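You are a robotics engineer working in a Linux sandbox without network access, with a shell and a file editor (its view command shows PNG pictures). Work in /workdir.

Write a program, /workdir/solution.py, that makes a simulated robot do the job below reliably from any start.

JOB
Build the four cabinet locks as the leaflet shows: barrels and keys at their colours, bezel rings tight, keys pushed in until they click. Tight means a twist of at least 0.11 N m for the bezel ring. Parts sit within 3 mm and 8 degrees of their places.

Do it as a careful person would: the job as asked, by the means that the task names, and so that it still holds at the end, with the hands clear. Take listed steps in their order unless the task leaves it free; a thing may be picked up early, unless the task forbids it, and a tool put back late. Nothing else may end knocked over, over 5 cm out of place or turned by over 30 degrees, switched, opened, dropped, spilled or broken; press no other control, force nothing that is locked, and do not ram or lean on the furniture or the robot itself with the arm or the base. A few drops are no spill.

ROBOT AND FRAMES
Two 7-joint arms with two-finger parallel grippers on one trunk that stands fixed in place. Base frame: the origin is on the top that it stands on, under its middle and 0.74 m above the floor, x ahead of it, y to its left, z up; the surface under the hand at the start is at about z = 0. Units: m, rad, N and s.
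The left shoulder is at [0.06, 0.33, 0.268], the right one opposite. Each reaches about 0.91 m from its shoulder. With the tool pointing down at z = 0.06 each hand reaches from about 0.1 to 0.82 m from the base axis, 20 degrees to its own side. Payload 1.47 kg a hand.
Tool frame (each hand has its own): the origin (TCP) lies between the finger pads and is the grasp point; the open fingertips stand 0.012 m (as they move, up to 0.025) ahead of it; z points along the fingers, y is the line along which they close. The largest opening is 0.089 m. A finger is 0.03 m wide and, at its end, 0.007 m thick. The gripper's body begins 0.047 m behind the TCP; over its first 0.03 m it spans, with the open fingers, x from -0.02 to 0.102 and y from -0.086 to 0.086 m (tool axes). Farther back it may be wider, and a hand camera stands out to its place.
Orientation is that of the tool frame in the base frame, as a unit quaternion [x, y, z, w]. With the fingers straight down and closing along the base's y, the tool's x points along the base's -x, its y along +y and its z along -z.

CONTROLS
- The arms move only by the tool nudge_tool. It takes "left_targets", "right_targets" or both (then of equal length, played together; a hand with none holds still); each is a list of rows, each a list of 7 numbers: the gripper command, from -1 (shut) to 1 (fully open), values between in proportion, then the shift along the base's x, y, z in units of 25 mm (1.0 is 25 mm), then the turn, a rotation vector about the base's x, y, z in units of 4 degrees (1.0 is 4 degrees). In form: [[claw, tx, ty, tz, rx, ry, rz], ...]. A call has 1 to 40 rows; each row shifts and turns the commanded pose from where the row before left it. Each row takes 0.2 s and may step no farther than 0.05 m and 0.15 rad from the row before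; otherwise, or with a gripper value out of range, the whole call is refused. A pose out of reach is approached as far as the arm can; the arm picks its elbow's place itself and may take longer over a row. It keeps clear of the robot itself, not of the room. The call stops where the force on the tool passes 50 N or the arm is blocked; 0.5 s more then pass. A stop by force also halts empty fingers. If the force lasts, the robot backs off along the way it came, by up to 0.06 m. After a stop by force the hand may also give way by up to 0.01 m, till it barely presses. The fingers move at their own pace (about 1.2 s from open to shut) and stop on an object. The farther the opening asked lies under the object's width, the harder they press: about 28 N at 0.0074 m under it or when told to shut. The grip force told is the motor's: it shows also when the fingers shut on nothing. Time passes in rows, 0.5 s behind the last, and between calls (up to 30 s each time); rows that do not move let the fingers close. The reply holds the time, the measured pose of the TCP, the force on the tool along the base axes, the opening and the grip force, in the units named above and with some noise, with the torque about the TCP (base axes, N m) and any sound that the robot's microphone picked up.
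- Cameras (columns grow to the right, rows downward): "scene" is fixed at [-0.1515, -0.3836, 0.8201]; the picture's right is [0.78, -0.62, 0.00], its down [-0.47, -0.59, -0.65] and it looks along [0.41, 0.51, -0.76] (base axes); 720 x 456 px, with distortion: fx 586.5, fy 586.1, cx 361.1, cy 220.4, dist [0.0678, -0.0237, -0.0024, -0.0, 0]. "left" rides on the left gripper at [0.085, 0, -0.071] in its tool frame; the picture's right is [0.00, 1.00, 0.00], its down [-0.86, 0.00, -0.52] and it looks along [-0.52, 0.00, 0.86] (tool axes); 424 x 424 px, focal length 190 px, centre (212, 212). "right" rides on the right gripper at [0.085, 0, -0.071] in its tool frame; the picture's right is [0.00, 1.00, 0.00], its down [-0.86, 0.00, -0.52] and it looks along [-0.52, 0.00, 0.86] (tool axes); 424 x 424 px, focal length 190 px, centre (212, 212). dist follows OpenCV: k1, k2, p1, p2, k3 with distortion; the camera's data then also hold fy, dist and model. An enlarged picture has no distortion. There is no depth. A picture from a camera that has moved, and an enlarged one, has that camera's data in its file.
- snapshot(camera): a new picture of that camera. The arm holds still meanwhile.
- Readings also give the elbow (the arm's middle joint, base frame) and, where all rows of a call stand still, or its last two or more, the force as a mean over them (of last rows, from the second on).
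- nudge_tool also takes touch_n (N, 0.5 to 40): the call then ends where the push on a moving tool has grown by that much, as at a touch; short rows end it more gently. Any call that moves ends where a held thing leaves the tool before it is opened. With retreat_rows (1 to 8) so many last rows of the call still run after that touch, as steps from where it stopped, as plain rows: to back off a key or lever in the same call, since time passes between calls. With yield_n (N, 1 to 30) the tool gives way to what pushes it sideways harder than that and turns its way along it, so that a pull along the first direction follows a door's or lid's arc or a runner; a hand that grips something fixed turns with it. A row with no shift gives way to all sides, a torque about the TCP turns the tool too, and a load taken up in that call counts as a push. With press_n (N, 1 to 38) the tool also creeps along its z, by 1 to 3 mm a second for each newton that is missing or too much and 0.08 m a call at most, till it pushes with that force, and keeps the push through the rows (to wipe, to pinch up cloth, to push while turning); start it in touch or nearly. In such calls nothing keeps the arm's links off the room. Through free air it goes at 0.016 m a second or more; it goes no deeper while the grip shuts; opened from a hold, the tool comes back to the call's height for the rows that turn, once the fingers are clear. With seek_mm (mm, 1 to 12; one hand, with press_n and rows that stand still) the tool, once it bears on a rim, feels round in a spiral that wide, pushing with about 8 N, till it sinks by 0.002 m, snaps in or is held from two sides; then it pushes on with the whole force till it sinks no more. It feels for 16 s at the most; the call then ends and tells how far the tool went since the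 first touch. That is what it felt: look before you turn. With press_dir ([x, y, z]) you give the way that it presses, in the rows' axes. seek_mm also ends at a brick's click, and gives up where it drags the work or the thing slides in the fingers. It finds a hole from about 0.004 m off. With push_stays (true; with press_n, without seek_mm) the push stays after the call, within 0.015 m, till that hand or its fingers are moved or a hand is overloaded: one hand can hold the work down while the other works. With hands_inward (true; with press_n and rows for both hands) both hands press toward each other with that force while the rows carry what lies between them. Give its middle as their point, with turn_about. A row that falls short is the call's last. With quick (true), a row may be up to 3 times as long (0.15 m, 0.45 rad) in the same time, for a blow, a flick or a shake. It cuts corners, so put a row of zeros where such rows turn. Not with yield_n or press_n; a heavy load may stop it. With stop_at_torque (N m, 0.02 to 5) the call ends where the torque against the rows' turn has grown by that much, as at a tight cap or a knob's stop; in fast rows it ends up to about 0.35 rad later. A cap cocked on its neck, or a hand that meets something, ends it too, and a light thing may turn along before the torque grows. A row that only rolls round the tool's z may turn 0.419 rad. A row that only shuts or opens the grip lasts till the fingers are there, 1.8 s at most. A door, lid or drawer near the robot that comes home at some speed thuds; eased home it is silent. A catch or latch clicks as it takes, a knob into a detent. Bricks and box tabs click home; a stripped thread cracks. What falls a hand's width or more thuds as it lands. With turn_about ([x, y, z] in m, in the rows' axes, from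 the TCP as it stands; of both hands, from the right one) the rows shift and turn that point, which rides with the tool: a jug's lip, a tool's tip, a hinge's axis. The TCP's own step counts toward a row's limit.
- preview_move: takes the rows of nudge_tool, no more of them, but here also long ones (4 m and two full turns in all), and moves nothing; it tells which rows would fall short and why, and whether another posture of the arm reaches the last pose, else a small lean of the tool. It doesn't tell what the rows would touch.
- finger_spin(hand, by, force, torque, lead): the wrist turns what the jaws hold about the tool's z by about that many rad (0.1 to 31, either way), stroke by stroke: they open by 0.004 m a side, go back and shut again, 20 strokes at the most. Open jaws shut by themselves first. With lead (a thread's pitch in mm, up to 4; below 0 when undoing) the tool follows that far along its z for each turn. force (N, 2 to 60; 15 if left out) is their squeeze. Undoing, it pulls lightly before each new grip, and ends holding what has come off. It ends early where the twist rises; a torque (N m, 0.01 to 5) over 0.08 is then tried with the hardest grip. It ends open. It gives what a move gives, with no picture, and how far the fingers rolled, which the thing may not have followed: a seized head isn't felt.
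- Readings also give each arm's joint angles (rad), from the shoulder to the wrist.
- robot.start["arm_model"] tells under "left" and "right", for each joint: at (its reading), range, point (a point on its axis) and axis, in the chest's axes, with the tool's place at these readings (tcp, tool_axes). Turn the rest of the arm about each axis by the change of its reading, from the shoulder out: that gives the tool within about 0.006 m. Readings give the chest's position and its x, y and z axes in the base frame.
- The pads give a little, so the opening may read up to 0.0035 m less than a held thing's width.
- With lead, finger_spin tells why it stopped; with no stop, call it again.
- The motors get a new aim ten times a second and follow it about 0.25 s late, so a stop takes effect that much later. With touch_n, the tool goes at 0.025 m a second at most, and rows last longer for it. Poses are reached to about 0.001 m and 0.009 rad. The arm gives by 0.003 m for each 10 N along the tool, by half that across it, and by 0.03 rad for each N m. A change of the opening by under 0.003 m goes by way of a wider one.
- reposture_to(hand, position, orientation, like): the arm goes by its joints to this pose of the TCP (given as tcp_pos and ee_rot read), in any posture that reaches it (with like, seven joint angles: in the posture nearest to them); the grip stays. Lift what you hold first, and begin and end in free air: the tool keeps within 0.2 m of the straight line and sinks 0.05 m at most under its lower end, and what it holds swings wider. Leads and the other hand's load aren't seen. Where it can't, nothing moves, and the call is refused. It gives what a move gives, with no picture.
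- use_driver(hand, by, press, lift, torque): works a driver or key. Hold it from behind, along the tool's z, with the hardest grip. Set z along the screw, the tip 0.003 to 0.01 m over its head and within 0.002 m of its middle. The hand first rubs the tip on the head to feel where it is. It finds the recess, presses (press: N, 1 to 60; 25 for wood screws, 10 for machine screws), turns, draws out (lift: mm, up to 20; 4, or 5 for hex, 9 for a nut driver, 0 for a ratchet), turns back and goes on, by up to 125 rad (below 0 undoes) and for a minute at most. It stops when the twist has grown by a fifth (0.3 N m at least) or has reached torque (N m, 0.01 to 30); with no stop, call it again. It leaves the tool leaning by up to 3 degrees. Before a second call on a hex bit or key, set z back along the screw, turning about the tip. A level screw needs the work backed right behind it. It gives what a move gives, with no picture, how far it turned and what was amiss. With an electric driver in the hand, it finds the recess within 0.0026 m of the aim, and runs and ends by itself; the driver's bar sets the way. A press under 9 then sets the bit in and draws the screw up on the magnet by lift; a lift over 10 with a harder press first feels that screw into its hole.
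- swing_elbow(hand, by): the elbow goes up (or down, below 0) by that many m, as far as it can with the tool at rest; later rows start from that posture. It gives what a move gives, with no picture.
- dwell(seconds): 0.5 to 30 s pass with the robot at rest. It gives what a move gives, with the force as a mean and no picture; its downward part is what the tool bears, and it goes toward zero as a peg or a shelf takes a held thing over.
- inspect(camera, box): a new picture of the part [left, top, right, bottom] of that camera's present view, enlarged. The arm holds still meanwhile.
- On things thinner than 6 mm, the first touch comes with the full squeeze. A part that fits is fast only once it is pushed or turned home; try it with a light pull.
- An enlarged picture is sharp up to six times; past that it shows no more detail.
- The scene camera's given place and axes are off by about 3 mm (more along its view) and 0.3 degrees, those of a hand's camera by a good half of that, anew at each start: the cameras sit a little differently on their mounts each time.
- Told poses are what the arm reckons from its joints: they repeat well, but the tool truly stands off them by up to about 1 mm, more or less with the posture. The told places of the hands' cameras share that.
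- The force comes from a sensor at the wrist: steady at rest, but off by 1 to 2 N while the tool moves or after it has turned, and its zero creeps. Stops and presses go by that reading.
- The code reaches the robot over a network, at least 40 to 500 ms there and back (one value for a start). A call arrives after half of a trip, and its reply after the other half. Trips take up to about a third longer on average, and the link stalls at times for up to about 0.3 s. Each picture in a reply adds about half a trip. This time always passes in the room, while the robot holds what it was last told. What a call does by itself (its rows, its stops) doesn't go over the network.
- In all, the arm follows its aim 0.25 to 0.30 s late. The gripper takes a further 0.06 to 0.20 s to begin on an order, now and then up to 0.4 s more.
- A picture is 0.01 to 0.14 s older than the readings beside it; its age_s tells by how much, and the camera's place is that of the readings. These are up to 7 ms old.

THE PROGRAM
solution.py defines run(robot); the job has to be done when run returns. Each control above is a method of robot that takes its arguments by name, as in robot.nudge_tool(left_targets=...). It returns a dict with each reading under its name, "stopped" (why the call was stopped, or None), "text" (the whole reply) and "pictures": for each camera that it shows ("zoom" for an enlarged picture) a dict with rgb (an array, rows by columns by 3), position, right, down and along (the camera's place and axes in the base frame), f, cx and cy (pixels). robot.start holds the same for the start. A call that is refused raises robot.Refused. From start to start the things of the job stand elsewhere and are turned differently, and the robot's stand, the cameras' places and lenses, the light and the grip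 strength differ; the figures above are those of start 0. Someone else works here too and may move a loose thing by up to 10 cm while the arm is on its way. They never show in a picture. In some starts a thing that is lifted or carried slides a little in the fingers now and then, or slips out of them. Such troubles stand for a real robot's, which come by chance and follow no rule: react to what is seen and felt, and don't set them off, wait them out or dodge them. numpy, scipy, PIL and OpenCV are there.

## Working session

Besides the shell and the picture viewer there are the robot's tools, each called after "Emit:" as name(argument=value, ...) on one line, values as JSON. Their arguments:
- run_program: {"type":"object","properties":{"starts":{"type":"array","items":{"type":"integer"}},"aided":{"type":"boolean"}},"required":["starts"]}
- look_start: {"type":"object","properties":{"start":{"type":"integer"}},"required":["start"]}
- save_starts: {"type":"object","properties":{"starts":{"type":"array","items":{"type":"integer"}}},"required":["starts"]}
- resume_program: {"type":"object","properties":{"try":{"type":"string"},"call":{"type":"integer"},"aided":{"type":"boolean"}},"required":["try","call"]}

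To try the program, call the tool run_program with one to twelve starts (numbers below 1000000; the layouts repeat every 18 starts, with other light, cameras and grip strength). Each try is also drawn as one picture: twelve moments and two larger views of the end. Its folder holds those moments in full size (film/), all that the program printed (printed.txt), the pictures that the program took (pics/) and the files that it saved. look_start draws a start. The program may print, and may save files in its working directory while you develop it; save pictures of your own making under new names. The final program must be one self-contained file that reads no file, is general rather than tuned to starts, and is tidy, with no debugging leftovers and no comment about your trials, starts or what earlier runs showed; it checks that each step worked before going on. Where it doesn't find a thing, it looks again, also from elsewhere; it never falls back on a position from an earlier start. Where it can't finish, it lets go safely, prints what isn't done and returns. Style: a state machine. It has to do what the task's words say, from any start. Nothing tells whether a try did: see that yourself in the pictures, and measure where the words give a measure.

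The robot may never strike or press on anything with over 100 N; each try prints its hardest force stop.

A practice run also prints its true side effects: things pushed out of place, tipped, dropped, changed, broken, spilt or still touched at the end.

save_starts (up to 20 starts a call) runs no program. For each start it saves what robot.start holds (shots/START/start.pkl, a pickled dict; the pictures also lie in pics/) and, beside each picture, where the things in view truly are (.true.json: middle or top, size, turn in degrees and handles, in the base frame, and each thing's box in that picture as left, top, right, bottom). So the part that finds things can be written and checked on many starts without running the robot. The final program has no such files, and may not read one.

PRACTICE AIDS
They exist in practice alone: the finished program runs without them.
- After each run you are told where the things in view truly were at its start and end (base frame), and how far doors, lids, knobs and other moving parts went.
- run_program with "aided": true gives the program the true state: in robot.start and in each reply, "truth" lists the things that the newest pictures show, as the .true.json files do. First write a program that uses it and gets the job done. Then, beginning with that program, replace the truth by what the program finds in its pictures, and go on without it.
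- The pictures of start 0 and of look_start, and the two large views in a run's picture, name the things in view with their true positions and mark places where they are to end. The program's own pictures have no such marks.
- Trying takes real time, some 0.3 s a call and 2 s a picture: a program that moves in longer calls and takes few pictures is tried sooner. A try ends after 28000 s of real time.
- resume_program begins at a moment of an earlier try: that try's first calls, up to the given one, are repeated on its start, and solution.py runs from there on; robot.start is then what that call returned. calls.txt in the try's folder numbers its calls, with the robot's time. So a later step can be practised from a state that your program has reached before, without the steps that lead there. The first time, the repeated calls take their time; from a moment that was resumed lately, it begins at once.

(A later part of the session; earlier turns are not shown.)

```bash
cd /workdir && cat src/0*.py src/10*.py src/20*.py
```

```text
"""Builds four cabinet locks: housings, then barrels, bezel rings and keys.

Parts are found and measured by fitting their outlines to the pictures of the hand cameras.
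Every move is checked against a model of the arms and a height map of the bench.
The job itself is the state machine in class Job.  Lengths are in m, angles in degrees,
and a pose is a 4 x 4 matrix.
"""
import functools
import itertools

import cv2
import numpy as np
from scipy.spatial.transform import Rotation

MM = 0.001
X, Y, Z = np.eye(3)
HANDS = ("left", "right")
inv, norm = np.linalg.inv, np.linalg.norm


# ---------------------------------------------------------------------------- geometry

def unit(v):
    return v / (norm(v, axis=-1, keepdims=True) + 1e-12)


def shift(vector):
    pose = np.eye(4)
    pose[:3, 3] = vector
    return pose


def turn(axis, degrees):
    pose = np.eye(4)
    pose[:3, :3] = cv2.Rodrigues(np.radians(degrees) * np.asarray(axis, float))[0]
    return pose


def at(pose):
    return pose[..., :3, 3]


def moved_to(pose, point):
    return shift(point - at(pose)) @ pose


def turned_about(pose, point, axis, degrees):
    return shift(point) @ turn(axis, degrees) @ shift(-point) @ pose


def carry(pose, points):
    return points @ pose[:3, :3].T + at(pose)


def nudged(pose, step):
    """The pose after a shift step[:3] and a turn step[3:] (rad) about its own origin."""
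    return moved_to(turn(step[3:], np.degrees(1)) @ pose, at(pose) + step[:3])


def step_between(first, second):
    spin = Rotation.from_matrix(second[:3, :3] @ first[:3, :3].T).as_rotvec()
    return np.r_[at(second) - at(first), spin]


def angle(a, b):
    return np.degrees(np.arccos(np.clip(np.sum(unit(a) * unit(b), axis=-1), -1, 1)))


def heading(vector):
    return np.degrees(np.arctan2(vector[1], vector[0]))


def half_turn(degrees):
    """The angle brought into -90..90, for things that look the same after half a turn."""
    return (degrees + 90) % 180 - 90


def tilt(pose):
    return angle(pose[:3, 2], Z)


def pointed(pose, direction):
    """The pose turned the shortest way until its z points along the direction."""
    axis = unit(np.cross(pose[:3, 2], direction) + 1e-9 * pose[:3, 1])
    return turned_about(pose, at(pose), axis, angle(pose[:3, 2], direction))


def resampled(loop, spacing):
    """Evenly spaced points on a closed polyline, and its direction at each."""
    sides = np.roll(loop, -1, axis=0) - loop
    ends = np.cumsum(norm(sides, axis=1))
    count = max(4, int(ends[-1] / spacing))
    along = (np.arange(count) + 0.5) * ends[-1] / count
    side = np.searchsorted(ends, along)
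    direction = unit(sides[side])
    return loop[side] + sides[side] - direction * (ends[side] - along)[:, None], direction


def circle(radius):
    angles = np.radians(np.arange(0, 360, 7.5))
    return radius * np.c_[np.cos(angles), np.sin(angles)]


def oblong(width, depth, corner=0.0, middle=(0, 0)):
    angles = np.radians(np.arange(7.5, 360, 15) if corner else np.arange(45, 360, 90))
    out = np.c_[np.cos(angles), np.sin(angles)]
    return np.sign(out) * [width / 2 - corner, depth / 2 - corner] + corner * out + middle


def raised(outline, height):
    return np.c_[outline, np.full(len(outline), height)]


# ---------------------------------------------------------------------------- shapes

class Shape:
    """The edges by which a thing is known.  It is given in mm, z up from its foot.

    An edge sample is a row: point, direction, weight, and 1 where its left side is dark.
    """

    def __init__(self, origin=0.0, spacing=1.2):
        self.origin, self.spacing = origin, spacing * MM
        self.solids, self.lumps = [], []
        self.edges, self.faces, self.owner = np.zeros((0, 8)), np.zeros((0, 2, 3)), np.zeros(0)

    def _loop(self, outline, height, weight, facing, rim, dark=0):
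        if not weight:
            return
        points, along = resampled(raised(outline, height - self.origin) * MM, self.spacing)
        ones = np.ones(len(points))
        face = np.outer(ones, facing * Z)
        self.edges = np.r_[self.edges, np.c_[points, along, weight * ones, dark * ones]]
        self.faces = np.r_[self.faces, np.stack([face, np.cross(along, Z) if rim else face], 1)]
        self.owner = np.r_[self.owner, (len(self.solids) - 1) * ones]

    def prism(self, outline, low, high, weights):
        """A convex outline swept along z; weights are for its lower rim, sides and upper rim."""
        low_z, high_z = (low - self.origin) * MM, (high - self.origin) * MM
        outward = unit(circle(1)[::2])
        planes = np.r_[np.c_[raised(outward, 0), (outline @ outward.T).max(0) * MM],
                       [[0, 0, 1, high_z], [0, 0, -1, -low_z]]]
        self.solids.append((outline * MM, low_z, high_z, weights[1], planes))
        self._loop(outline, low, weights[0], -1, True)
        self._loop(outline, high, weights[2], 1, True)
        return self

    def mark(self, outline, height, weight, dark=0, facing=1):
        """A line on an end face of the last prism."""
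        self._loop(outline, height, weight, facing, False, dark)
        return self

    def lump(self, points, weight):
        """A rounded convex piece, of which only the contour shows."""
        self.lumps.append(((points - self.origin * Z) * MM, weight))
        return self

    def pieces(self):
        """The corner points of each convex piece."""
        return ([np.r_[raised(outline, low), raised(outline, high)] for outline, low, high, *_ in self.solids]
                + [cloud for cloud, _ in self.lumps])

    def outline(self, pose, eye):
        """The edge samples seen from the eye, in the base frame."""
        eye = (eye - at(pose)) @ pose[:3, :3]
        sight = unit(eye - self.edges[:, :3])
        shown = (np.einsum("nfk,nk->nf", self.faces, sight) > 0.1).any(1)
        rows, owners = [self.edges[shown]], [self.owner[shown]]
        for index, (outline, low, high, weight, _) in enumerate(self.solids):
            sides = np.roll(outline, -1, axis=0) - outline
            to_eye = eye[:2] - outline
            front = sides[:, 1] * to_eye[:, 0] > sides[:, 0] * to_eye[:, 1]
            heights = np.arange(low + self.spacing / 2, high, self.spacing)
            for x, y in outline[(front != np.roll(front, 1)) & (weight > 0)]:
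                rows.append(np.array([[x, y, z, 0, 0, 1, weight, 0] for z in heights]))
                owners.append(np.full(len(heights), index))
        across = unit(np.cross(eye, [0.36, 0.48, 0.8]))
        screen = np.c_[across, np.cross(unit(eye), across)]
        for cloud, weight in self.lumps:
            flat = cloud @ screen / ((eye - cloud) @ unit(eye))[:, None]
            hull = cv2.convexHull(flat.astype(np.float32), returnPoints=False)[:, 0]
            points, along = resampled(cloud[hull], self.spacing)
            rows.append(np.c_[points, along, np.tile([weight, 0], (len(points), 1))])
            owners.append(np.full(len(points), -1))
        rows, owners = np.concatenate(rows), np.concatenate(owners)
        free = np.ones(len(rows), bool)
        for index, solid in enumerate(self.solids):
            free &= (owners == index) | ~behind(rows[:, :3], eye, solid[4])
        rows = rows[free]
        return np.c_[carry(pose, rows[:, :3]), rows[:, 3:6] @ pose[:3, :3].T, rows[:, 6:]]


def behind(points, eye, planes):
    """Which points a convex solid (rows of outward normal and offset) hides from the eye."""
    slack = planes[:, 3] - 0.05 * MM - points @ planes[:, :3].T
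    rate = (eye - points) @ planes[:, :3].T + 1e-12
    crossing = slack / rate
    return np.where(rate < 0, crossing, 0).max(1) < np.where(rate > 0, crossing, 1).min(1)


def housing_shape(foot, foot_weight):
    return (Shape(17.5).prism(foot, 0.8, 15, (foot_weight, foot_weight, 0))
            .prism(circle(14), 15, 18, (0.7, 0.7, 1))
            .prism(circle(10.5), 18, 34.7, (0.3, 0.7, 1))
            .mark(circle(7.8), 35, 0.7).mark(circle(6.8), 34, 2, dark=1))


def slab(outline, thickness, edge=0.0):
    """Points of a flat piece that stands in the y-z plane and has rounded edges."""
    outward = unit(np.roll(outline, -1, axis=0) - np.roll(outline, 1, axis=0))[:, ::-1] * [1, -1]
    layers = [np.c_[np.full(len(outline), np.sign(a) * (thickness / 2 - edge) + edge * np.sin(a)),
                    outline - outward * edge * (1 - np.cos(a))]
              for a in np.radians([-80, -45, -10, 10, 45, 80])]
    return np.concatenate(layers)


FOOT = np.clip(circle(11), [-9.5, -11], [9.5, 11])
HOUSING = housing_shape(circle(10.6), 0.25)
HOUSING_FOOT = (Shape(17.5, 0.7).prism(FOOT, 0.8, 15, (1, 1, 0))
                .prism(circle(14), 15, 18, (0, 0, 0)))
BARREL = (Shape(17, 0.8).prism(circle(6.5), 5, 30, (0.3, 0.6, 0))
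          .prism(circle(7.2), 30, 33.7, (1, 1, 1)))
SLOT = Shape(17, 0.5).mark(oblong(7.8, 2.4), 34, 1, dark=1)
RING = (Shape(6.5).prism(circle(14.2), 0, 13, (0.25, 0.25, 1)).mark(circle(5.8), 13, 1.5)
        .mark(circle(11), 0, 1, facing=-1))
BOW_POINTS = slab(oblong(24, 22, 6, (0, 40)), 6, 1.5)[:, [1, 0, 2]]
BLADE_POINTS = slab(oblong(7, 29, 0, (0, 14.5)), 2)[:, [1, 0, 2]]
BOW = Shape(40).lump(BOW_POINTS, 1)
KEY = Shape(40).lump(BOW_POINTS, 1).lump(BLADE_POINTS, 0.7)
CUP = Shape(7).prism(circle(11), 0, 14, (1, 1, 0.7)).mark(circle(7.7), 14, 0.5)
HOLDER = Shape(40).prism(oblong(17, 13), 0, 23, (0, 0, 0))
NEST_ROW = (84, 28, -28, -84)
PATCH = np.array([-30, 0, 10.4]) * MM


def fixture_shape():
    shape = Shape(0, 1.5).prism(oblong(92, 246), 0, 10, (0, 0, 0)).mark(oblong(9.4, 70.5, 0, (35, 0)), 10.4, 1)
    for y in NEST_ROW:
        shape.mark(oblong(16.1, 26.1, 3, (-30, y)), 10.4, 1)
    for y in NEST_ROW:
        shape.prism(oblong(29.9, 33.4, 0, (0, y)), 10, 22, (0, 0, 1))
        shape.mark(oblong(21.9, 25.35, 0, (0, y)), 22, 0.5)
    return shape


FIXTURE = fixture_shape()

cat: 'src/0*.py': No such file or directory
```

```bash
cd /workdir && cat src/30*.py
```

```text
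# ---------------------------------------------------------------------------- pictures

PAD = 80
THIRDS = np.full(3, 1 / 3, np.float32)


class View:
    """A picture, its camera's pose (x right, y down, z along) and its brightness slopes."""

    def __init__(self, rgb, camera, focal, centre, screens=()):
        self.rgb, self.camera, self.focal, self.centre = rgb, camera, focal, np.array(centre)
        self.screens = screens
        self.size = np.array(rgb.shape[1::-1])

    eye = property(lambda self: at(self.camera))
    logs = property(lambda self: self.developed()[0])
    slopes = property(lambda self: self.developed()[1])
    faint = property(lambda self: self.developed()[2])

    @functools.lru_cache(maxsize=6)
    def developed(self):
        """The logarithms of the colours, their slopes, and the slope of a faint edge."""
        logs = cv2.GaussianBlur(np.log(self.rgb.astype(np.float32) + 15), (0, 0), 0.8)
        du, dv = (cv2.Scharr(logs, cv2.CV_32F, *order, scale=1 / 32) for order in ((1, 0), (0, 1)))
        return logs, (du, dv), 0.004 + 2 * float(np.median(np.hypot(du[::3, ::3], dv[::3, ::3])))

    def project(self, points):
        local = (points - self.eye) @ self.camera[:3, :3]
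        return self.centre - 0.5 + self.focal * local[..., :2] / np.maximum(local[..., 2:], 1e-3)

    def on_level(self, pixels, height):
        """Where the rays through the pixels meet a level plane."""
        flat = (np.atleast_2d(pixels) + 0.5 - self.centre) / self.focal
        rays = raised(flat, 1) @ self.camera[:3, :3].T
        return self.eye + rays * (height - self.eye[2]) / rays[:, 2:]

    def grain(self, point):
        """The size of a pixel at that point."""
        return (point - self.eye) @ self.camera[:3, 2] / self.focal

    def shows(self, points, border=2):
        pixels = self.project(points)
        shown = ((pixels > border) & (pixels < self.size - 1 - border)).all(-1)
        for planes in self.screens:
            shown &= ~behind(points.reshape(-1, 3), self.eye, planes).reshape(shown.shape)
        return shown

    def coarse(self, point, grain=0.55 * MM):
        """The same view, reduced until a pixel at the point is about that large."""
        side = 16 * max(4, round(self.size[0] * self.grain(point) / grain / 16))
        return self.reduced(side) if side < 0.8 * self.size[0] else self

    @functools.lru_cache(maxsize=4)
    def reduced(self, side):
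        scale = side / self.size[0]
        rgb = cv2.resize(self.rgb.astype(np.float32), (side, side), interpolation=cv2.INTER_AREA)
        return View(rgb, self.camera, self.focal * scale, self.centre * scale, self.screens)

    def tones(self, points):
        """The logarithms of red, green and blue at the points."""
        return sample(self.logs, self.project(points))

    def tint(self, colour):
        """1 where the picture has that colour, else 0."""
        return self.masks()[colour].astype(np.float32)

    @functools.lru_cache(maxsize=6)
    def masks(self):
        red, blue = (self.logs[..., k] - self.logs[..., 1] for k in (0, 2))
        yellowness = -blue - 1.5 * red
        return {"red": (red > 0.33) & (red + blue > 0.3),
                "yellow": (yellowness > 0.2) & (red > -0.1) & (blue < -0.38),
                "green": (red < -0.22) & (red + blue < -0.42) & (blue < 0),
                "blue": (blue - red > 0.56) & (blue > 0.22),
                "wood": (red > 0.08) & (blue < -0.12) & (red - blue > 0.3) & (red + blue < 0.2) & (yellowness < 0.2)}

    def edges(self, shape, pose):
        """The shape's visible samples: points, pixels, normals, weights, dark sides."""
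        rows = shape.outline(pose, self.eye)
        rows = rows[self.shows(rows[:, :3])]
        pixels = self.project(rows[:, :3])
        along = self.project(rows[:, :3] + 0.1 * MM * rows[:, 3:6]) - pixels
        length = norm(along, axis=1) * self.grain(at(pose)) / (0.1 * MM)
        weights = rows[:, 6] * np.minimum(length, 1) * shape.spacing / MM
        return rows[:, :3], pixels, unit(along)[:, ::-1] * [-1, 1], weights, rows[:, 7] > 0

    def strength(self, pixels, normals, dark, offsets):
        """How strong an edge runs across each normal, at each offset along it."""
        spots = pixels[:, None] + normals[:, None] * offsets[:, None]
        du, dv = (sample(slope, spots) for slope in self.slopes)
        nu, nv = normals[:, :1, None], normals[:, 1:, None]
        across = du * nu + dv * nv
        return edge_strength(across, dv * nu - du * nv) * (~dark[:, None] | (across @ THIRDS > 0))

    @functools.lru_cache(maxsize=1)
    def fields(self):
        """Per pixel, 0..255 for an edge in each of 16 directions: any edge, and dark to light."""
        du, dv = self.slopes
        slope = np.sqrt((du * du + dv * dv) @ THIRDS)
        scale = 255 / (0.5 * cv2.dilate(slope, np.ones((5, 5), np.uint8)) + 0.5 * slope + self.faint)
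        plain, rising, falling = [], [], []
        for c, s in circle(1)[:24:3].tolist():
            across = du * c + dv * s
            plain.append(np.pad((scale * edge_strength(across, dv * c - du * s)).astype(np.uint8), PAD))
            rising.append(plain[-1] * np.pad(across @ THIRDS > 0, PAD))
            falling.append(plain[-1] - rising[-1])
        return plain * 2, rising + falling


def sample(image, pixels):
    grid = pixels.reshape(-1, pixels.shape[-2], 2).astype(np.float32)
    values = cv2.remap(image, grid, None, cv2.INTER_LINEAR, borderMode=cv2.BORDER_REPLICATE)
    return values.reshape(pixels.shape[:-1] + image.shape[2:])


def edge_strength(across, along):
    return np.maximum(np.sqrt(across ** 2 @ THIRDS) - 0.8 * np.sqrt(along ** 2 @ THIRDS), 0)


def match(view, shape, pose, reach):
    """Pairs the shape's samples with the picture's edges within reach.

    Gives the points, the directions across their edges, the gaps in those directions,
    the samples' weights and how clear (0..1) the edge found for each is.
    """
    points, pixels, normals, weights, dark = view.edges(shape, pose)
    if len(points) == 0:
        return points, points, weights, weights, weights
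    grain = view.grain(at(pose))
    span = max(reach / grain, 1.5)
    offsets = np.linspace(-span, span, 2 * int(np.ceil(span / 0.7)) + 1)
    strength = view.strength(pixels, normals, dark, offsets)
    before, here, after = strength[:, :-2], strength[:, 1:-1], strength[:, 2:]
    clarity = np.where((here >= before) & (here > after), here ** 2 / (here ** 2 + view.faint ** 2), 0)
    best = (clarity * here ** 0.25 * np.exp(-1.5 * (offsets[1:-1] / span) ** 2)).argmax(1)
    before, here, after, clarity = (a[np.arange(len(best)), best] for a in (before, here, after, clarity))
    fraction = np.clip((after - before) / (2 * (2 * here - before - after) + 1e-9), -0.5, 0.5)
    gaps = offsets[best + 1] + fraction * (offsets[1] - offsets[0])
    flat = (pixels + 0.5 - view.centre) / view.focal
    across = np.c_[normals, -(normals * flat).sum(1)] @ view.camera[:3, :3].T
    return points, across, gaps * view.grain(points), weights, clarity


def support(views, shape, pose):
    """The share (0..1) of the shape's outline that the pictures bear out."""
    shares = []
    for view in views:
        slack = max(0.3 * MM, 0.8 * view.grain(at(pose)))
        _, _, gaps, weights, clarity = match(view, shape, pose, 2.5 * slack)
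        shares.append((weights * clarity) @ np.exp(-0.5 * (gaps / slack) ** 2) / (weights.sum() + 3))
    return float(np.mean(shares))


def pull(view, shape, pose, reach):
    """Normal equations for the step that lays the shape on the picture's edges."""
    points, across, gaps, weights, clarity = match(view, shape, pose, reach)
    noise = max(0.3 * reach, 0.6 * view.grain(at(pose)))
    weights = weights * clarity / (1 + (gaps / noise) ** 2) / (2.5 * noise) ** 2
    rows = np.c_[across, np.cross(points - at(pose), across)]
    return rows.T @ (rows * weights[:, None]), rows.T @ (weights * gaps)


def doubt(millimetres, degrees, axes=np.eye(3)):
    """How firmly a fit keeps to its first guess, from its spread along and about three axes."""
    spread = np.r_[np.array(millimetres) * MM, np.radians(degrees)]
    both = np.kron(np.eye(2), axes)
    return both @ np.diag(spread ** -2.0) @ both.T


def fit(views, shape, guess, firmness, reaches=(2, 1.4, 1, 0.7, 0.5, 0.5), start=None):
    """The pose near the guess at which the shape's outline lies on the pictures' edges."""
    pose = guess if start is None else start
    for reach in reaches:
        pulls = [pull(view, shape, pose, reach * MM) for view in views]
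        matrix = firmness + sum(p[0] for p in pulls)
        vector = firmness @ step_between(pose, guess) + sum(p[1] for p in pulls)
        pose = nudged(pose, np.linalg.solve(matrix, vector))
    return pose


def slide(view, shape, pose, reach, tinted=None):
    """Slides the outline over the picture; gives the best (score, pose) within reach.

    With tinted = (point, mask), that point of the shape has to fall on the mask.
    """
    _, pixels, normals, weights, dark = view.edges(shape, pose)
    span = min(int(reach / view.grain(at(pose))) + 1, PAD)
    fields = view.fields()
    sector = np.round(np.arctan2(normals[:, 1], normals[:, 0]) * 8 / np.pi).astype(int) % 16
    corners = np.round(pixels).astype(int) + PAD - span
    total = np.zeros((2 * span + 1, 2 * span + 1), np.float32)
    for (u, v), k, weight, d in zip(corners.tolist(), sector.tolist(), weights.tolist(), dark.tolist()):
        total += weight * fields[d][k][v:v + 2 * span + 1, u:u + 2 * span + 1]
    if tinted:
        pixel = view.project(carry(pose, tinted[0]))
        total *= cv2.getRectSubPix(tinted[1], total.shape, np.clip(pixel, 0, view.size - 1).tolist())
    v, u = np.unravel_index(total.argmax(), total.shape)
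    pixel = view.project(at(pose)) + [u - span, v - span]
    return total[v, u] / (weights.sum() + 3), moved_to(pose, view.on_level(pixel, pose[2, 3])[0])
```

```bash
cd /workdir && cat src/40*.py
```

```text
# ---------------------------------------------------------------------------- the arms

TIP = 0.025
FULL_OPENING = 0.089
DOWN = np.diag([-1.0, 1.0, -1.0, 1.0])


class Mishap(Exception):
    """A step did not go as it should."""


def tool_turn(yaw, pitch=0.0):
    """The tool pointing down, turned by yaw, then leant so that pitch lowers its camera."""
    return turn(Z, yaw) @ turn(Y, -pitch) @ DOWN


def block(low, high, spacing):
    """Points on the surface of a box that is given in mm."""
    ticks = [np.linspace(a, b, int(np.ceil((b - a) / s)) + 1)
             for a, b, s in zip(low, high, np.broadcast_to(spacing, 3))]
    points = np.array(list(itertools.product(*ticks)))
    return points[((points == low) | (points == high)).any(1)] * MM


def box_planes(pose, low, high):
    normals = np.r_[pose[:3, :3].T, -pose[:3, :3].T]
    return np.c_[normals, np.r_[high, -np.array(low)] + normals @ at(pose)]


def finger_points(shut, opened):
    """Points around the room that the fingers sweep between two openings, in the tool frame."""
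    inner, outer = shut / MM / 2, opened / MM / 2
    side = np.r_[block((-15, inner, -14), (15, outer + 6.5, 25), (3.75, 4, 6.5)),
                 block((-8, outer + 7, -20), (8, outer + 13, 17), (5.5, 6, 7.5))]
    return np.r_[side, side * [1, -1, 1]]


def body_points(opened):
    """Points on the gripper's linkage, body and camera, in the tool frame."""
    half = opened / MM / 2
    side = np.r_[block((-14, half, -34), (14, half + 22, -20), 14),
                 block((-18, half + 20, -47), (18, half + 38, -34), 18),
                 block((-20, half + 30, -77), (20, min(half + 52, 88), -47), 15)]
    return np.r_[side, side * [1, -1, 1], block((-22, -50, -77), (22, 50, -47), 15),
                 block((-38, -52, -160), (38, 52, -77), 19), block((30, -24, -102), (105, 24, -55), 15)]


class Arm:
    """One arm's kinematics and its shape as balls.  All methods work on stacks of postures."""

    def __init__(self, start, name):
        model = start["arm_model"][name]
        chest = shift(start["chest position"])
        self.zero, self.limits = np.array(model["at"]), np.array(model["range"])
        self.points, self.axes = carry(chest, np.array(model["point"])), unit(np.array(model["axis"]))
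        self.tool = chest @ shift(model["tcp"])
        self.tool[:3, :3] = np.array(model["tool_axes"]).T
        self.shoulder = self.points[1]
        self.side = 1 if name == "left" else -1
        out, down = self.side * self.axes, self.tool[:3, 2]
        elbow, wrist, upper = self.points[3], self.points[4], unit(self.points[2] - self.shoulder)
        fore = self.axes[4] * np.sign(self.axes[4] @ (wrist - elbow))
        balls = [(0, self.shoulder * [1, 1, s], 0.05) for s in (0.1, 0.28, 0.46, 0.64, 0.82, 1)]
        balls += [(1, self.shoulder - 0.06 * out[1] + s * upper, 0.05) for s in (0, 0.07)]
        balls += [(2, self.shoulder + s * upper, 0.05) for s in (0.13, 0.19, 0.25)]
        self.trunk = len(balls)
        balls += [(3, elbow, 0.052), (3, elbow + 0.06 * out[3], 0.05),
                  (3, wrist - 0.3 * fore + 0.045 * out[3], 0.045)]
        balls += [(4, wrist - s * fore, 0.045) for s in (0.26, 0.2, 0.14)]
        balls += [(4, wrist - s * fore + 0.05 * out[5], 0.04) for s in (0.08, 0)]
        balls += [(5, wrist, 0.045)] + [(5, at(self.tool) - s * down, 0.043) for s in (0.27, 0.22, 0.18)]
        self.links, self.centres, self.radii = (np.array(column) for column in zip(*balls))

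    def chain(self, postures):
        """How each link stands against the posture in which the model was given."""
        total, frames = np.eye(4), []
        for point, axis, change in zip(self.points, self.axes, (postures - self.zero).T):
            cross = np.cross(np.eye(3), axis)
            joint = np.tile(np.eye(4), (len(postures), 1, 1))
            joint[:, :3, :3] += (np.multiply.outer(np.sin(change), cross)
                                 + np.multiply.outer(1 - np.cos(change), cross @ cross))
            joint[:, :3, 3] = point - joint[:, :3, :3] @ point
            total = total @ joint
            frames.append(total)
        return np.stack(frames, 1)

    def shape(self, postures):
        """The tool's poses and the centres of the arm's balls."""
        frames = self.chain(postures)
        links = frames[:, self.links]
        return frames[:, 6] @ self.tool, np.einsum("nbij,bj->nbi", links[..., :3, :3], self.centres) + at(links)

    def postures_for(self, poses, swing=0.0, flipped=False):
        """Like solve, from scratch, with the elbow swung so far and the wrist bent either way."""
        postures = np.tile([0, 0, swing, 2.3, 0, 0.8, 0], (len(poses), 1))
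        bearing = np.radians(heading((at(poses) - 0.2 * poses[:, :3, 2] - self.shoulder).T))
        postures[:, 0] = bearing * self.axes[0, 2] - swing
        left = self.shape(postures)[0][:, :3, :3].transpose(0, 2, 1) @ poses[:, :3, :3]
        roll = np.arctan2(left[:, 1, 0] - left[:, 0, 1], left[:, 0, 0] + left[:, 1, 1])
        postures[:, 6] = roll * np.sign(self.axes[6] @ self.tool[:3, 2])
        postures = self.solve(poses, postures)[0]
        if flipped:
            postures[:, 4:] = postures[:, 4:] * [1, -1, 1] + [np.pi, 0, np.pi]
        postures[:, 4:] = (postures[:, 4:] + np.pi) % (2 * np.pi) - np.pi
        return self.solve(poses, postures)

    def solve(self, poses, seeds):
        """Postures near the seeds that reach the poses, and which of them do."""
        postures, free = np.array(seeds, float), [0, 1, 3, 4, 5, 6]
        for _ in range(12):
            frames = self.chain(postures)
            tools = frames[:, 6] @ self.tool
            spin = Rotation.from_matrix(poses[:, :3, :3] @ tools[:, :3, :3].transpose(0, 2, 1))
            error = np.c_[at(poses) - at(tools), 0.3 * spin.as_rotvec()]
            if norm(error, axis=1).max() < 1e-4:
                break
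            axes = np.einsum("njab,jb->nja", frames[..., :3, :3], self.axes)
            points = np.einsum("njab,jb->nja", frames[..., :3, :3], self.points) + at(frames)
            rates = np.concatenate([np.cross(axes, at(tools)[:, None] - points), 0.3 * axes], 2)[:, free]
            step = np.linalg.solve(rates @ rates.transpose(0, 2, 1) + 2e-5 * np.eye(6),
                                   rates @ error[..., None])[..., 0]
            postures[:, free] += step / np.maximum(1, abs(step).max(1, keepdims=True) / 0.4)
        return postures, (norm(error, axis=1) < 5e-4) & (self.leeway(postures).min(1) > 0.04)

    def leeway(self, postures):
        """How far each joint is from its nearer stop; the wrist roll keeps a reserve."""
        room = np.minimum(postures - self.limits[:, 0], self.limits[:, 1] - postures)
        return room - [0, 0, 0, 0, 0, 0, 0.2]

    def strain(self, postures):
        """A cost for postures near a stop, with the wrist rolled far or the arm or wrist stretched."""
        near_stop = np.maximum(0, 1 - self.leeway(postures) / [0.3, 0.3, 0.3, 0.2, 0.3, 0.3, 0.9]).sum(1)
        stretched = np.maximum(0, 1.2 - postures[:, 3]) + 4 * np.maximum(0, 0.4 - abs(postures[:, 5]))
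        return near_stop + stretched + 0.3 * abs(postures[:, 4]) + abs(postures[:, 2])


class Hand:
    """One hand of the robot: its latest readings, the pose it was sent to, and its moves."""

    def __init__(self, robot, name):
        self.robot, self.name, self.arm = robot, name, Arm(robot.start, name)
        self.take(robot.start)
        self.aim, self.opening = self.pose, FULL_OPENING
        self.lens = robot.start["pictures"][name]
        self.mount, self.skew = inv(self.pose) @ camera_pose(self.lens), np.eye(4)
        self.load, self.held, self.span = None, np.eye(4), 0.0
        aside = [0.27, 0.01, 0.1] if name == "left" else [0.25, -0.2, 0.08]
        self.rest_pose = shift(self.arm.shoulder + aside) @ tool_turn(150 * self.arm.side)
        self.rest = self.arm.postures_for(self.rest_pose[None])[0][0]

    def take(self, reply):
        self.pose = shift(reply[self.name + "_tcp_pos"])
        self.pose[:3, :3] = Rotation.from_quat(reply[self.name + "_ee_rot"]).as_matrix()
        self.posture = np.array(reply[self.name + "_joint angles"])
        self.force = np.array(reply[self.name + "_contact_force"])
        self.width = reply[self.name + "_grip_width"]
        self.stopped, self.text = reply.get("stopped"), reply.get("text", "")
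        return self.stopped

    def glide(self, target, stride=0.025, swing=6.0, rest=0, **options):
        """Moves straight to the target; gives the reason if the robot stopped short."""
        step = step_between(self.aim, target)
        count = int(np.ceil(max(norm(step[:3]) / stride, np.degrees(norm(step[3:])) / swing, 1)))
        count = min(count, 40 - rest)
        claw = 2 * self.opening / FULL_OPENING - 1
        row = np.r_[claw, step[:3] / count / 0.025, np.degrees(step[3:]) / count / 4].tolist()
        rows = [row] * count + [[claw] + [0.0] * 6] * rest
        self.take(self.robot.nudge_tool(**{self.name + "_targets": rows}, **options))
        way = unit(step[:3])
        if self.stopped and "touch_n" in options:
            target = shift(way * (way @ (at(self.pose) - at(target)))) @ target
        elif self.stopped or "press_n" in options or "yield_n" in options:
            target = self.pose
        self.aim = target
        return self.stopped

    def rise(self, height, **options):
        return self.glide(shift(height * Z) @ self.aim, **options)

    def set_opening(self, opening):
        if opening != self.opening:
            self.opening = opening
            self.glide(self.aim)

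    def reposture(self, pose, posture):
        self.take(self.robot.reposture_to(
            hand=self.name, position=at(pose).tolist(), like=posture.tolist(),
            orientation=Rotation.from_matrix(pose[:3, :3]).as_quat().tolist()))
        self.aim = self.pose if self.stopped else pose
        return self.stopped

    def photo(self, point, field):
        """An enlarged view of a square of that size around the point."""
        local = carry(inv(self.pose @ self.mount @ self.skew), point)
        size = self.lens["rgb"].shape[0]
        half = int(np.clip(self.lens["f"] * field / 2 / local[2], size / 12, size / 2))
        middle = np.array([self.lens["cx"], self.lens["cy"]]) + self.lens["f"] * local[:2] / local[2]
        u, v = np.clip(middle, half, size - half).astype(int).tolist()
        reply = self.robot.inspect(camera=self.name, box=[u - half, v - half, u + half, v + half])
        picture = reply["pictures"]["zoom"]
        pads = [box_planes(self.pose @ turn(Z, side), [-0.016, self.width / 2, -0.05],
                           [0.016, self.width / 2 + 0.014, TIP + MM]) for side in (0, 180)]
        return View(picture["rgb"], camera_pose(picture) @ self.skew, picture["f"],
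                    (picture["cx"], picture["cy"]), pads if local[2] < 0.35 else ())


def camera_pose(picture):
    pose = np.eye(4)
    pose[:3] = np.array([picture[key] for key in ("right", "down", "along", "position")]).T
    return pose
```

```bash
cd /workdir && cat src/50*.py
```

```text
# ---------------------------------------------------------------------------- free room

MAP_CORNER, MAP_SIZE = np.array([-0.2, -0.8]), (1000, 1500)
MARGINS = (1, 3, 6, 10, 50)
HUB = np.array([0.3, 0.0, 0.0])
LEAFLET_WIDTH, LEAFLET_DEPTH, LEAFLET_HEIGHT = 0.42, 0.19, 0.266
MAST_BAR = box_planes(np.eye(4), [-0.11, -0.026, 0.09], [0.072, 0.026, 0.12])
MAST_BALLS = np.array([[0, 0, 0.02, 0.046], [0, 0, 0.06, 0.046]]
                      + [[-0.19 * (z - 0.115), 0, z, 0.035] for z in np.arange(0.13, 0.8, 0.05)])


def leaflet_planes(pose, width=LEAFLET_WIDTH):
    """The wedge that the leaflet's stand takes up behind the middle of its foot."""
    face = pose[:3, :3] @ unit(np.array([-LEAFLET_HEIGHT, 0, LEAFLET_DEPTH]))
    return np.r_[box_planes(pose, [0, -width / 2, -1], [LEAFLET_DEPTH, width / 2, LEAFLET_HEIGHT]),
                 [np.r_[face, face @ at(pose) + 4 * MM]]]


def cells(points):
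    return np.clip(((points[..., :2] - MAP_CORNER) / MM + 0.5).astype(np.int32), 0, np.array(MAP_SIZE) - 1)


def stamp(heights, points):
    """Raises the map under a convex piece to the height of its top."""
    hull = cv2.convexHull(np.int32(cells(points)))[:, 0]
    (x0, y0), (x1, y1) = hull.min(0), hull.max(0) + 1
    patch = np.zeros((x1 - x0, y1 - y0), np.float32)
    cv2.fillConvexPoly(patch, np.int32(hull - [x0, y0])[:, ::-1].copy(), float(points[:, 2].max()))
    heights[x0:x1, y0:y1] = np.maximum(heights[x0:x1, y0:y1], patch)


def height_at(heights, points):
    index = cells(points)
    return heights[index[..., 0], index[..., 1]]


def ball_gaps(points, centres, radii):
    """For each point of each stack, the distance to the nearest ball."""
    points, centres, radii = (a.astype(np.float32) for a in (points, centres, radii))
    squares = ((points ** 2).sum(-1)[..., None] + (centres ** 2).sum(-1)[..., None, :]
               - 2 * points @ np.swapaxes(centres, -1, -2))
    return (np.sqrt(np.maximum(squares, 0)) - radii).min(-1)


class Room:
    """What the arms must keep clear of, and the choice of postures and ways that do."""

    def __init__(self, hands):
        self.hands = hands
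        self.floor = np.zeros(MAP_SIZE, np.float32)
        self.walls = [np.array([[0, -1, 0, -0.49]]), np.array([[-1, 0, 0, -0.68]])]
        self.leaflet = leaflet_planes(shift(0.39 * X), 2)
        self.furnish([])

    def furnish(self, pieces):
        """Maps the heights of the floor and these pieces, widened by each of the margins."""
        heights = self.floor.copy()
        for points in pieces:
            stamp(heights, points)
        self.heights = []
        for growth in np.diff((0,) + MARGINS):
            form = cv2.MORPH_ELLIPSE if growth < 10 else cv2.MORPH_RECT
            heights = cv2.dilate(heights, cv2.getStructuringElement(form, (2 * growth + 1,) * 2))
            self.heights.append(heights)

    def headroom(self, tools, points, margin):
        """How high the lowest of the tool's points is over the map, for each pose."""
        spots = points @ np.swapaxes(tools[:, :3, :3], 1, 2) + at(tools)[:, None]
        return (spots[..., 2] - height_at(self.heights[MARGINS.index(margin)], spots)).min(1)

    def crowding(self, tools, fingers, body):
        """A cost for tool poses close to things on the bench; infinite where they would touch."""
        cost = np.where(self.headroom(tools, fingers, 1) > MM, 0, np.inf)
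        free = np.isfinite(cost)
        if free.any():
            tools = tools[free]
            over = self.headroom(tools, body, 10)
            cost[free] += (2 * (self.headroom(tools, fingers, 3) < MM) + (self.headroom(tools, fingers, 6) < MM)
                           + np.where(over > 3 * MM, np.maximum(0, 1.5 - over / 0.01), np.inf))
        return cost

    def other(self, hand):
        return next(h for h in self.hands if h is not hand)

    def gaps(self, hand, postures, points, other_posture):
        """How much more than needed the arm and the tool's points keep from all that stands up."""
        arm, other = hand.arm, self.other(hand).arm
        tools, balls = arm.shape(postures)
        spots = points @ np.swapaxes(tools[:, :3, :3], 1, 2) + at(tools)[:, None]
        other_tool, other_balls = (a[0] for a in other.shape(other_posture[None]))
        other_hand = carry(other_tool, np.array([[0, 0, -0.09], [0.07, 0, -0.08], [0, 0, -0.02]]))
        centres = np.r_[MAST_BALLS[:, :3], other_balls, other_hand]
        radii = np.r_[MAST_BALLS[:, 3], other.radii, 0.09, 0.05, 0.07]
        moving = np.concatenate([spots, balls[:, 6:]], 1)
        sizes = np.r_[np.zeros(len(points)), arm.radii[6:] + 0.008]
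        gaps = ball_gaps(moving, centres, radii) - np.where(sizes, 0.032, 0.02)
        for planes, margin in [(MAST_BAR, 0.012), (self.leaflet, 0.015)] + [(w, 0.02) for w in self.walls]:
            gaps = np.minimum(gaps, (moving @ planes[:, :3].T - planes[:, 3]).max(-1) - margin)
        own = ball_gaps(np.concatenate([spots, balls[:, -4:]], 1), balls[:, :arm.trunk], arm.radii[:arm.trunk])
        own -= np.r_[np.zeros(len(points)), arm.radii[-4:]] + 0.02
        limbs = balls[:, arm.trunk:]
        low = limbs[..., 2] - arm.radii[arm.trunk:] - height_at(self.heights[-1], limbs) - 0.01
        return np.c_[gaps - sizes, own, low].min(1)

    def follow(self, hand, chains, points, branch):
        """For chains of poses that the arm can pass: their numbers, first postures and costs."""
        entries, good = hand.arm.postures_for(chains[:, 0], *branch)
        postures, costs = entries.copy(), np.zeros(len(chains))
        for link in range(chains.shape[1]):
            index = np.flatnonzero(good)
            if len(index):
                after, reached = hand.arm.solve(chains[index, link], postures[index])
                gaps = self.gaps(hand, after, points, self.other(hand).rest)
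                good[index] = reached & (gaps > 0) & (abs(after - postures[index]).max(1) < 0.8)
                costs[index] += (hand.arm.strain(after) + np.maximum(0, 1 - gaps / 0.03)) / chains.shape[1]
                postures[index] = after
        costs += abs(entries - hand.posture) @ [0.2, 0.2, 0.2, 0.2, 0.2, 0.2, 0.1]
        return zip(np.flatnonzero(good), entries[good], costs[good])

    def options(self, hands, chains, costs, points, shelf=100):
        """Yields (hand, chain number, first posture) for chains of poses, good ones first."""
        order = np.argsort(costs, kind="stable")[:np.isfinite(costs).sum()]
        for branches in (((0, False), (0, True)), ((-0.6, False), (0.6, False))):
            for first in range(0, len(order), shelf):
                index = order[first:first + shelf]
                found = [(cost + costs[index[i]], hand, index[i], entry)
                         for hand, branch in itertools.product(hands, branches)
                         for i, entry, cost in self.follow(hand, chains[index], points, branch)]
                for option in sorted(found, key=lambda option: option[0])[:12]:
                    yield option[1:]

    def passable(self, hand, first, last, points):
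        """Whether the arm can go from one posture to the other, all joints at once."""
        postures = np.linspace(first, last, int(abs(last - first).max() / 0.03) + 4)
        gaps = np.minimum(self.gaps(hand, postures, points, self.other(hand).posture),
                          self.headroom(hand.arm.shape(postures)[0], points, 10) - 0.015)
        gained = np.minimum(np.maximum.accumulate(gaps), np.maximum.accumulate(gaps[::-1])[::-1])
        return (gaps > np.minimum(0, gained - 2 * MM)).all()

    def route(self, hand, pose, posture):
        """Stops (pose, posture) on a free way to the pose: straight, else higher up; or None."""
        points = tool_points(hand)
        middle = np.array([shift(HUB + [-0.03, 0.1 * hand.arm.side, 0.3]) @ tool_turn(140 * hand.arm.side)])
        middle = (middle[0], hand.arm.postures_for(middle)[0][0])

        def stop_over(low_pose, low_posture, lift):
            high = shift(lift * Z + 0.3 * lift * unit((HUB - at(low_pose)) * [1, 1, 0])) @ low_pose
            postures, good = hand.arm.solve(high[None], low_posture[None])
            good &= self.gaps(hand, postures, points, self.other(hand).posture) > 0
            return [(high, postures[0])] if lift and good[0] else []

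        lifts = (0, 0.04, 0.1, 0.2)
        leave = {lift: stop_over(hand.pose, hand.posture, lift) for lift in lifts}
        arrive = {lift: stop_over(pose, posture, lift) for lift in lifts}
        known = {}
        for between, (up, down) in itertools.product(([], [middle]), sorted(itertools.product(lifts, lifts), key=sum)):
            stops = leave[up] + between + arrive[down] + [(pose, posture)]
            for first, last in zip([hand.posture] + [stop[1] for stop in stops], [stop[1] for stop in stops]):
                leg = first.tobytes() + last.tobytes()
                if leg not in known:
                    known[leg] = self.passable(hand, first, last, points)
                if not known[leg]:
                    break
            else:
                return stops
        return None

    def travel(self, hand, pose, posture):
        """Takes the hand to the pose; False where there is no way or the robot refuses it."""
        stops = self.route(hand, pose, posture)
        try:
            for stop in stops or ():
                if hand.reposture(*stop):
                    raise Mishap(f"the {hand.name} arm was stopped: {hand.stopped}")
        except hand.robot.Refused:
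            return False
        return stops is not None

    def park(self, hand):
        if abs(hand.posture - hand.rest).max() > 0.15:
            self.travel(hand, hand.rest_pose, hand.rest)

    def reach(self, options, chains, tries=25):
        """Goes to the start of the first option that works; gives (hand, index) or None."""
        for hand, index, posture in itertools.islice(options, tries):
            self.park(self.other(hand))
            if self.travel(hand, chains[index, 0], posture):
                return hand, index
        return None


def tool_points(hand, opening=None):
    """Points on the hand and on what it holds, in the tool frame."""
    opening = hand.width if opening is None else opening
    load = [carry(hand.held, piece)[::3] for piece in hand.load.kind.pieces] if hand.load else []
    return np.concatenate([finger_points(opening, opening)[::4], body_points(opening)] + load)
```

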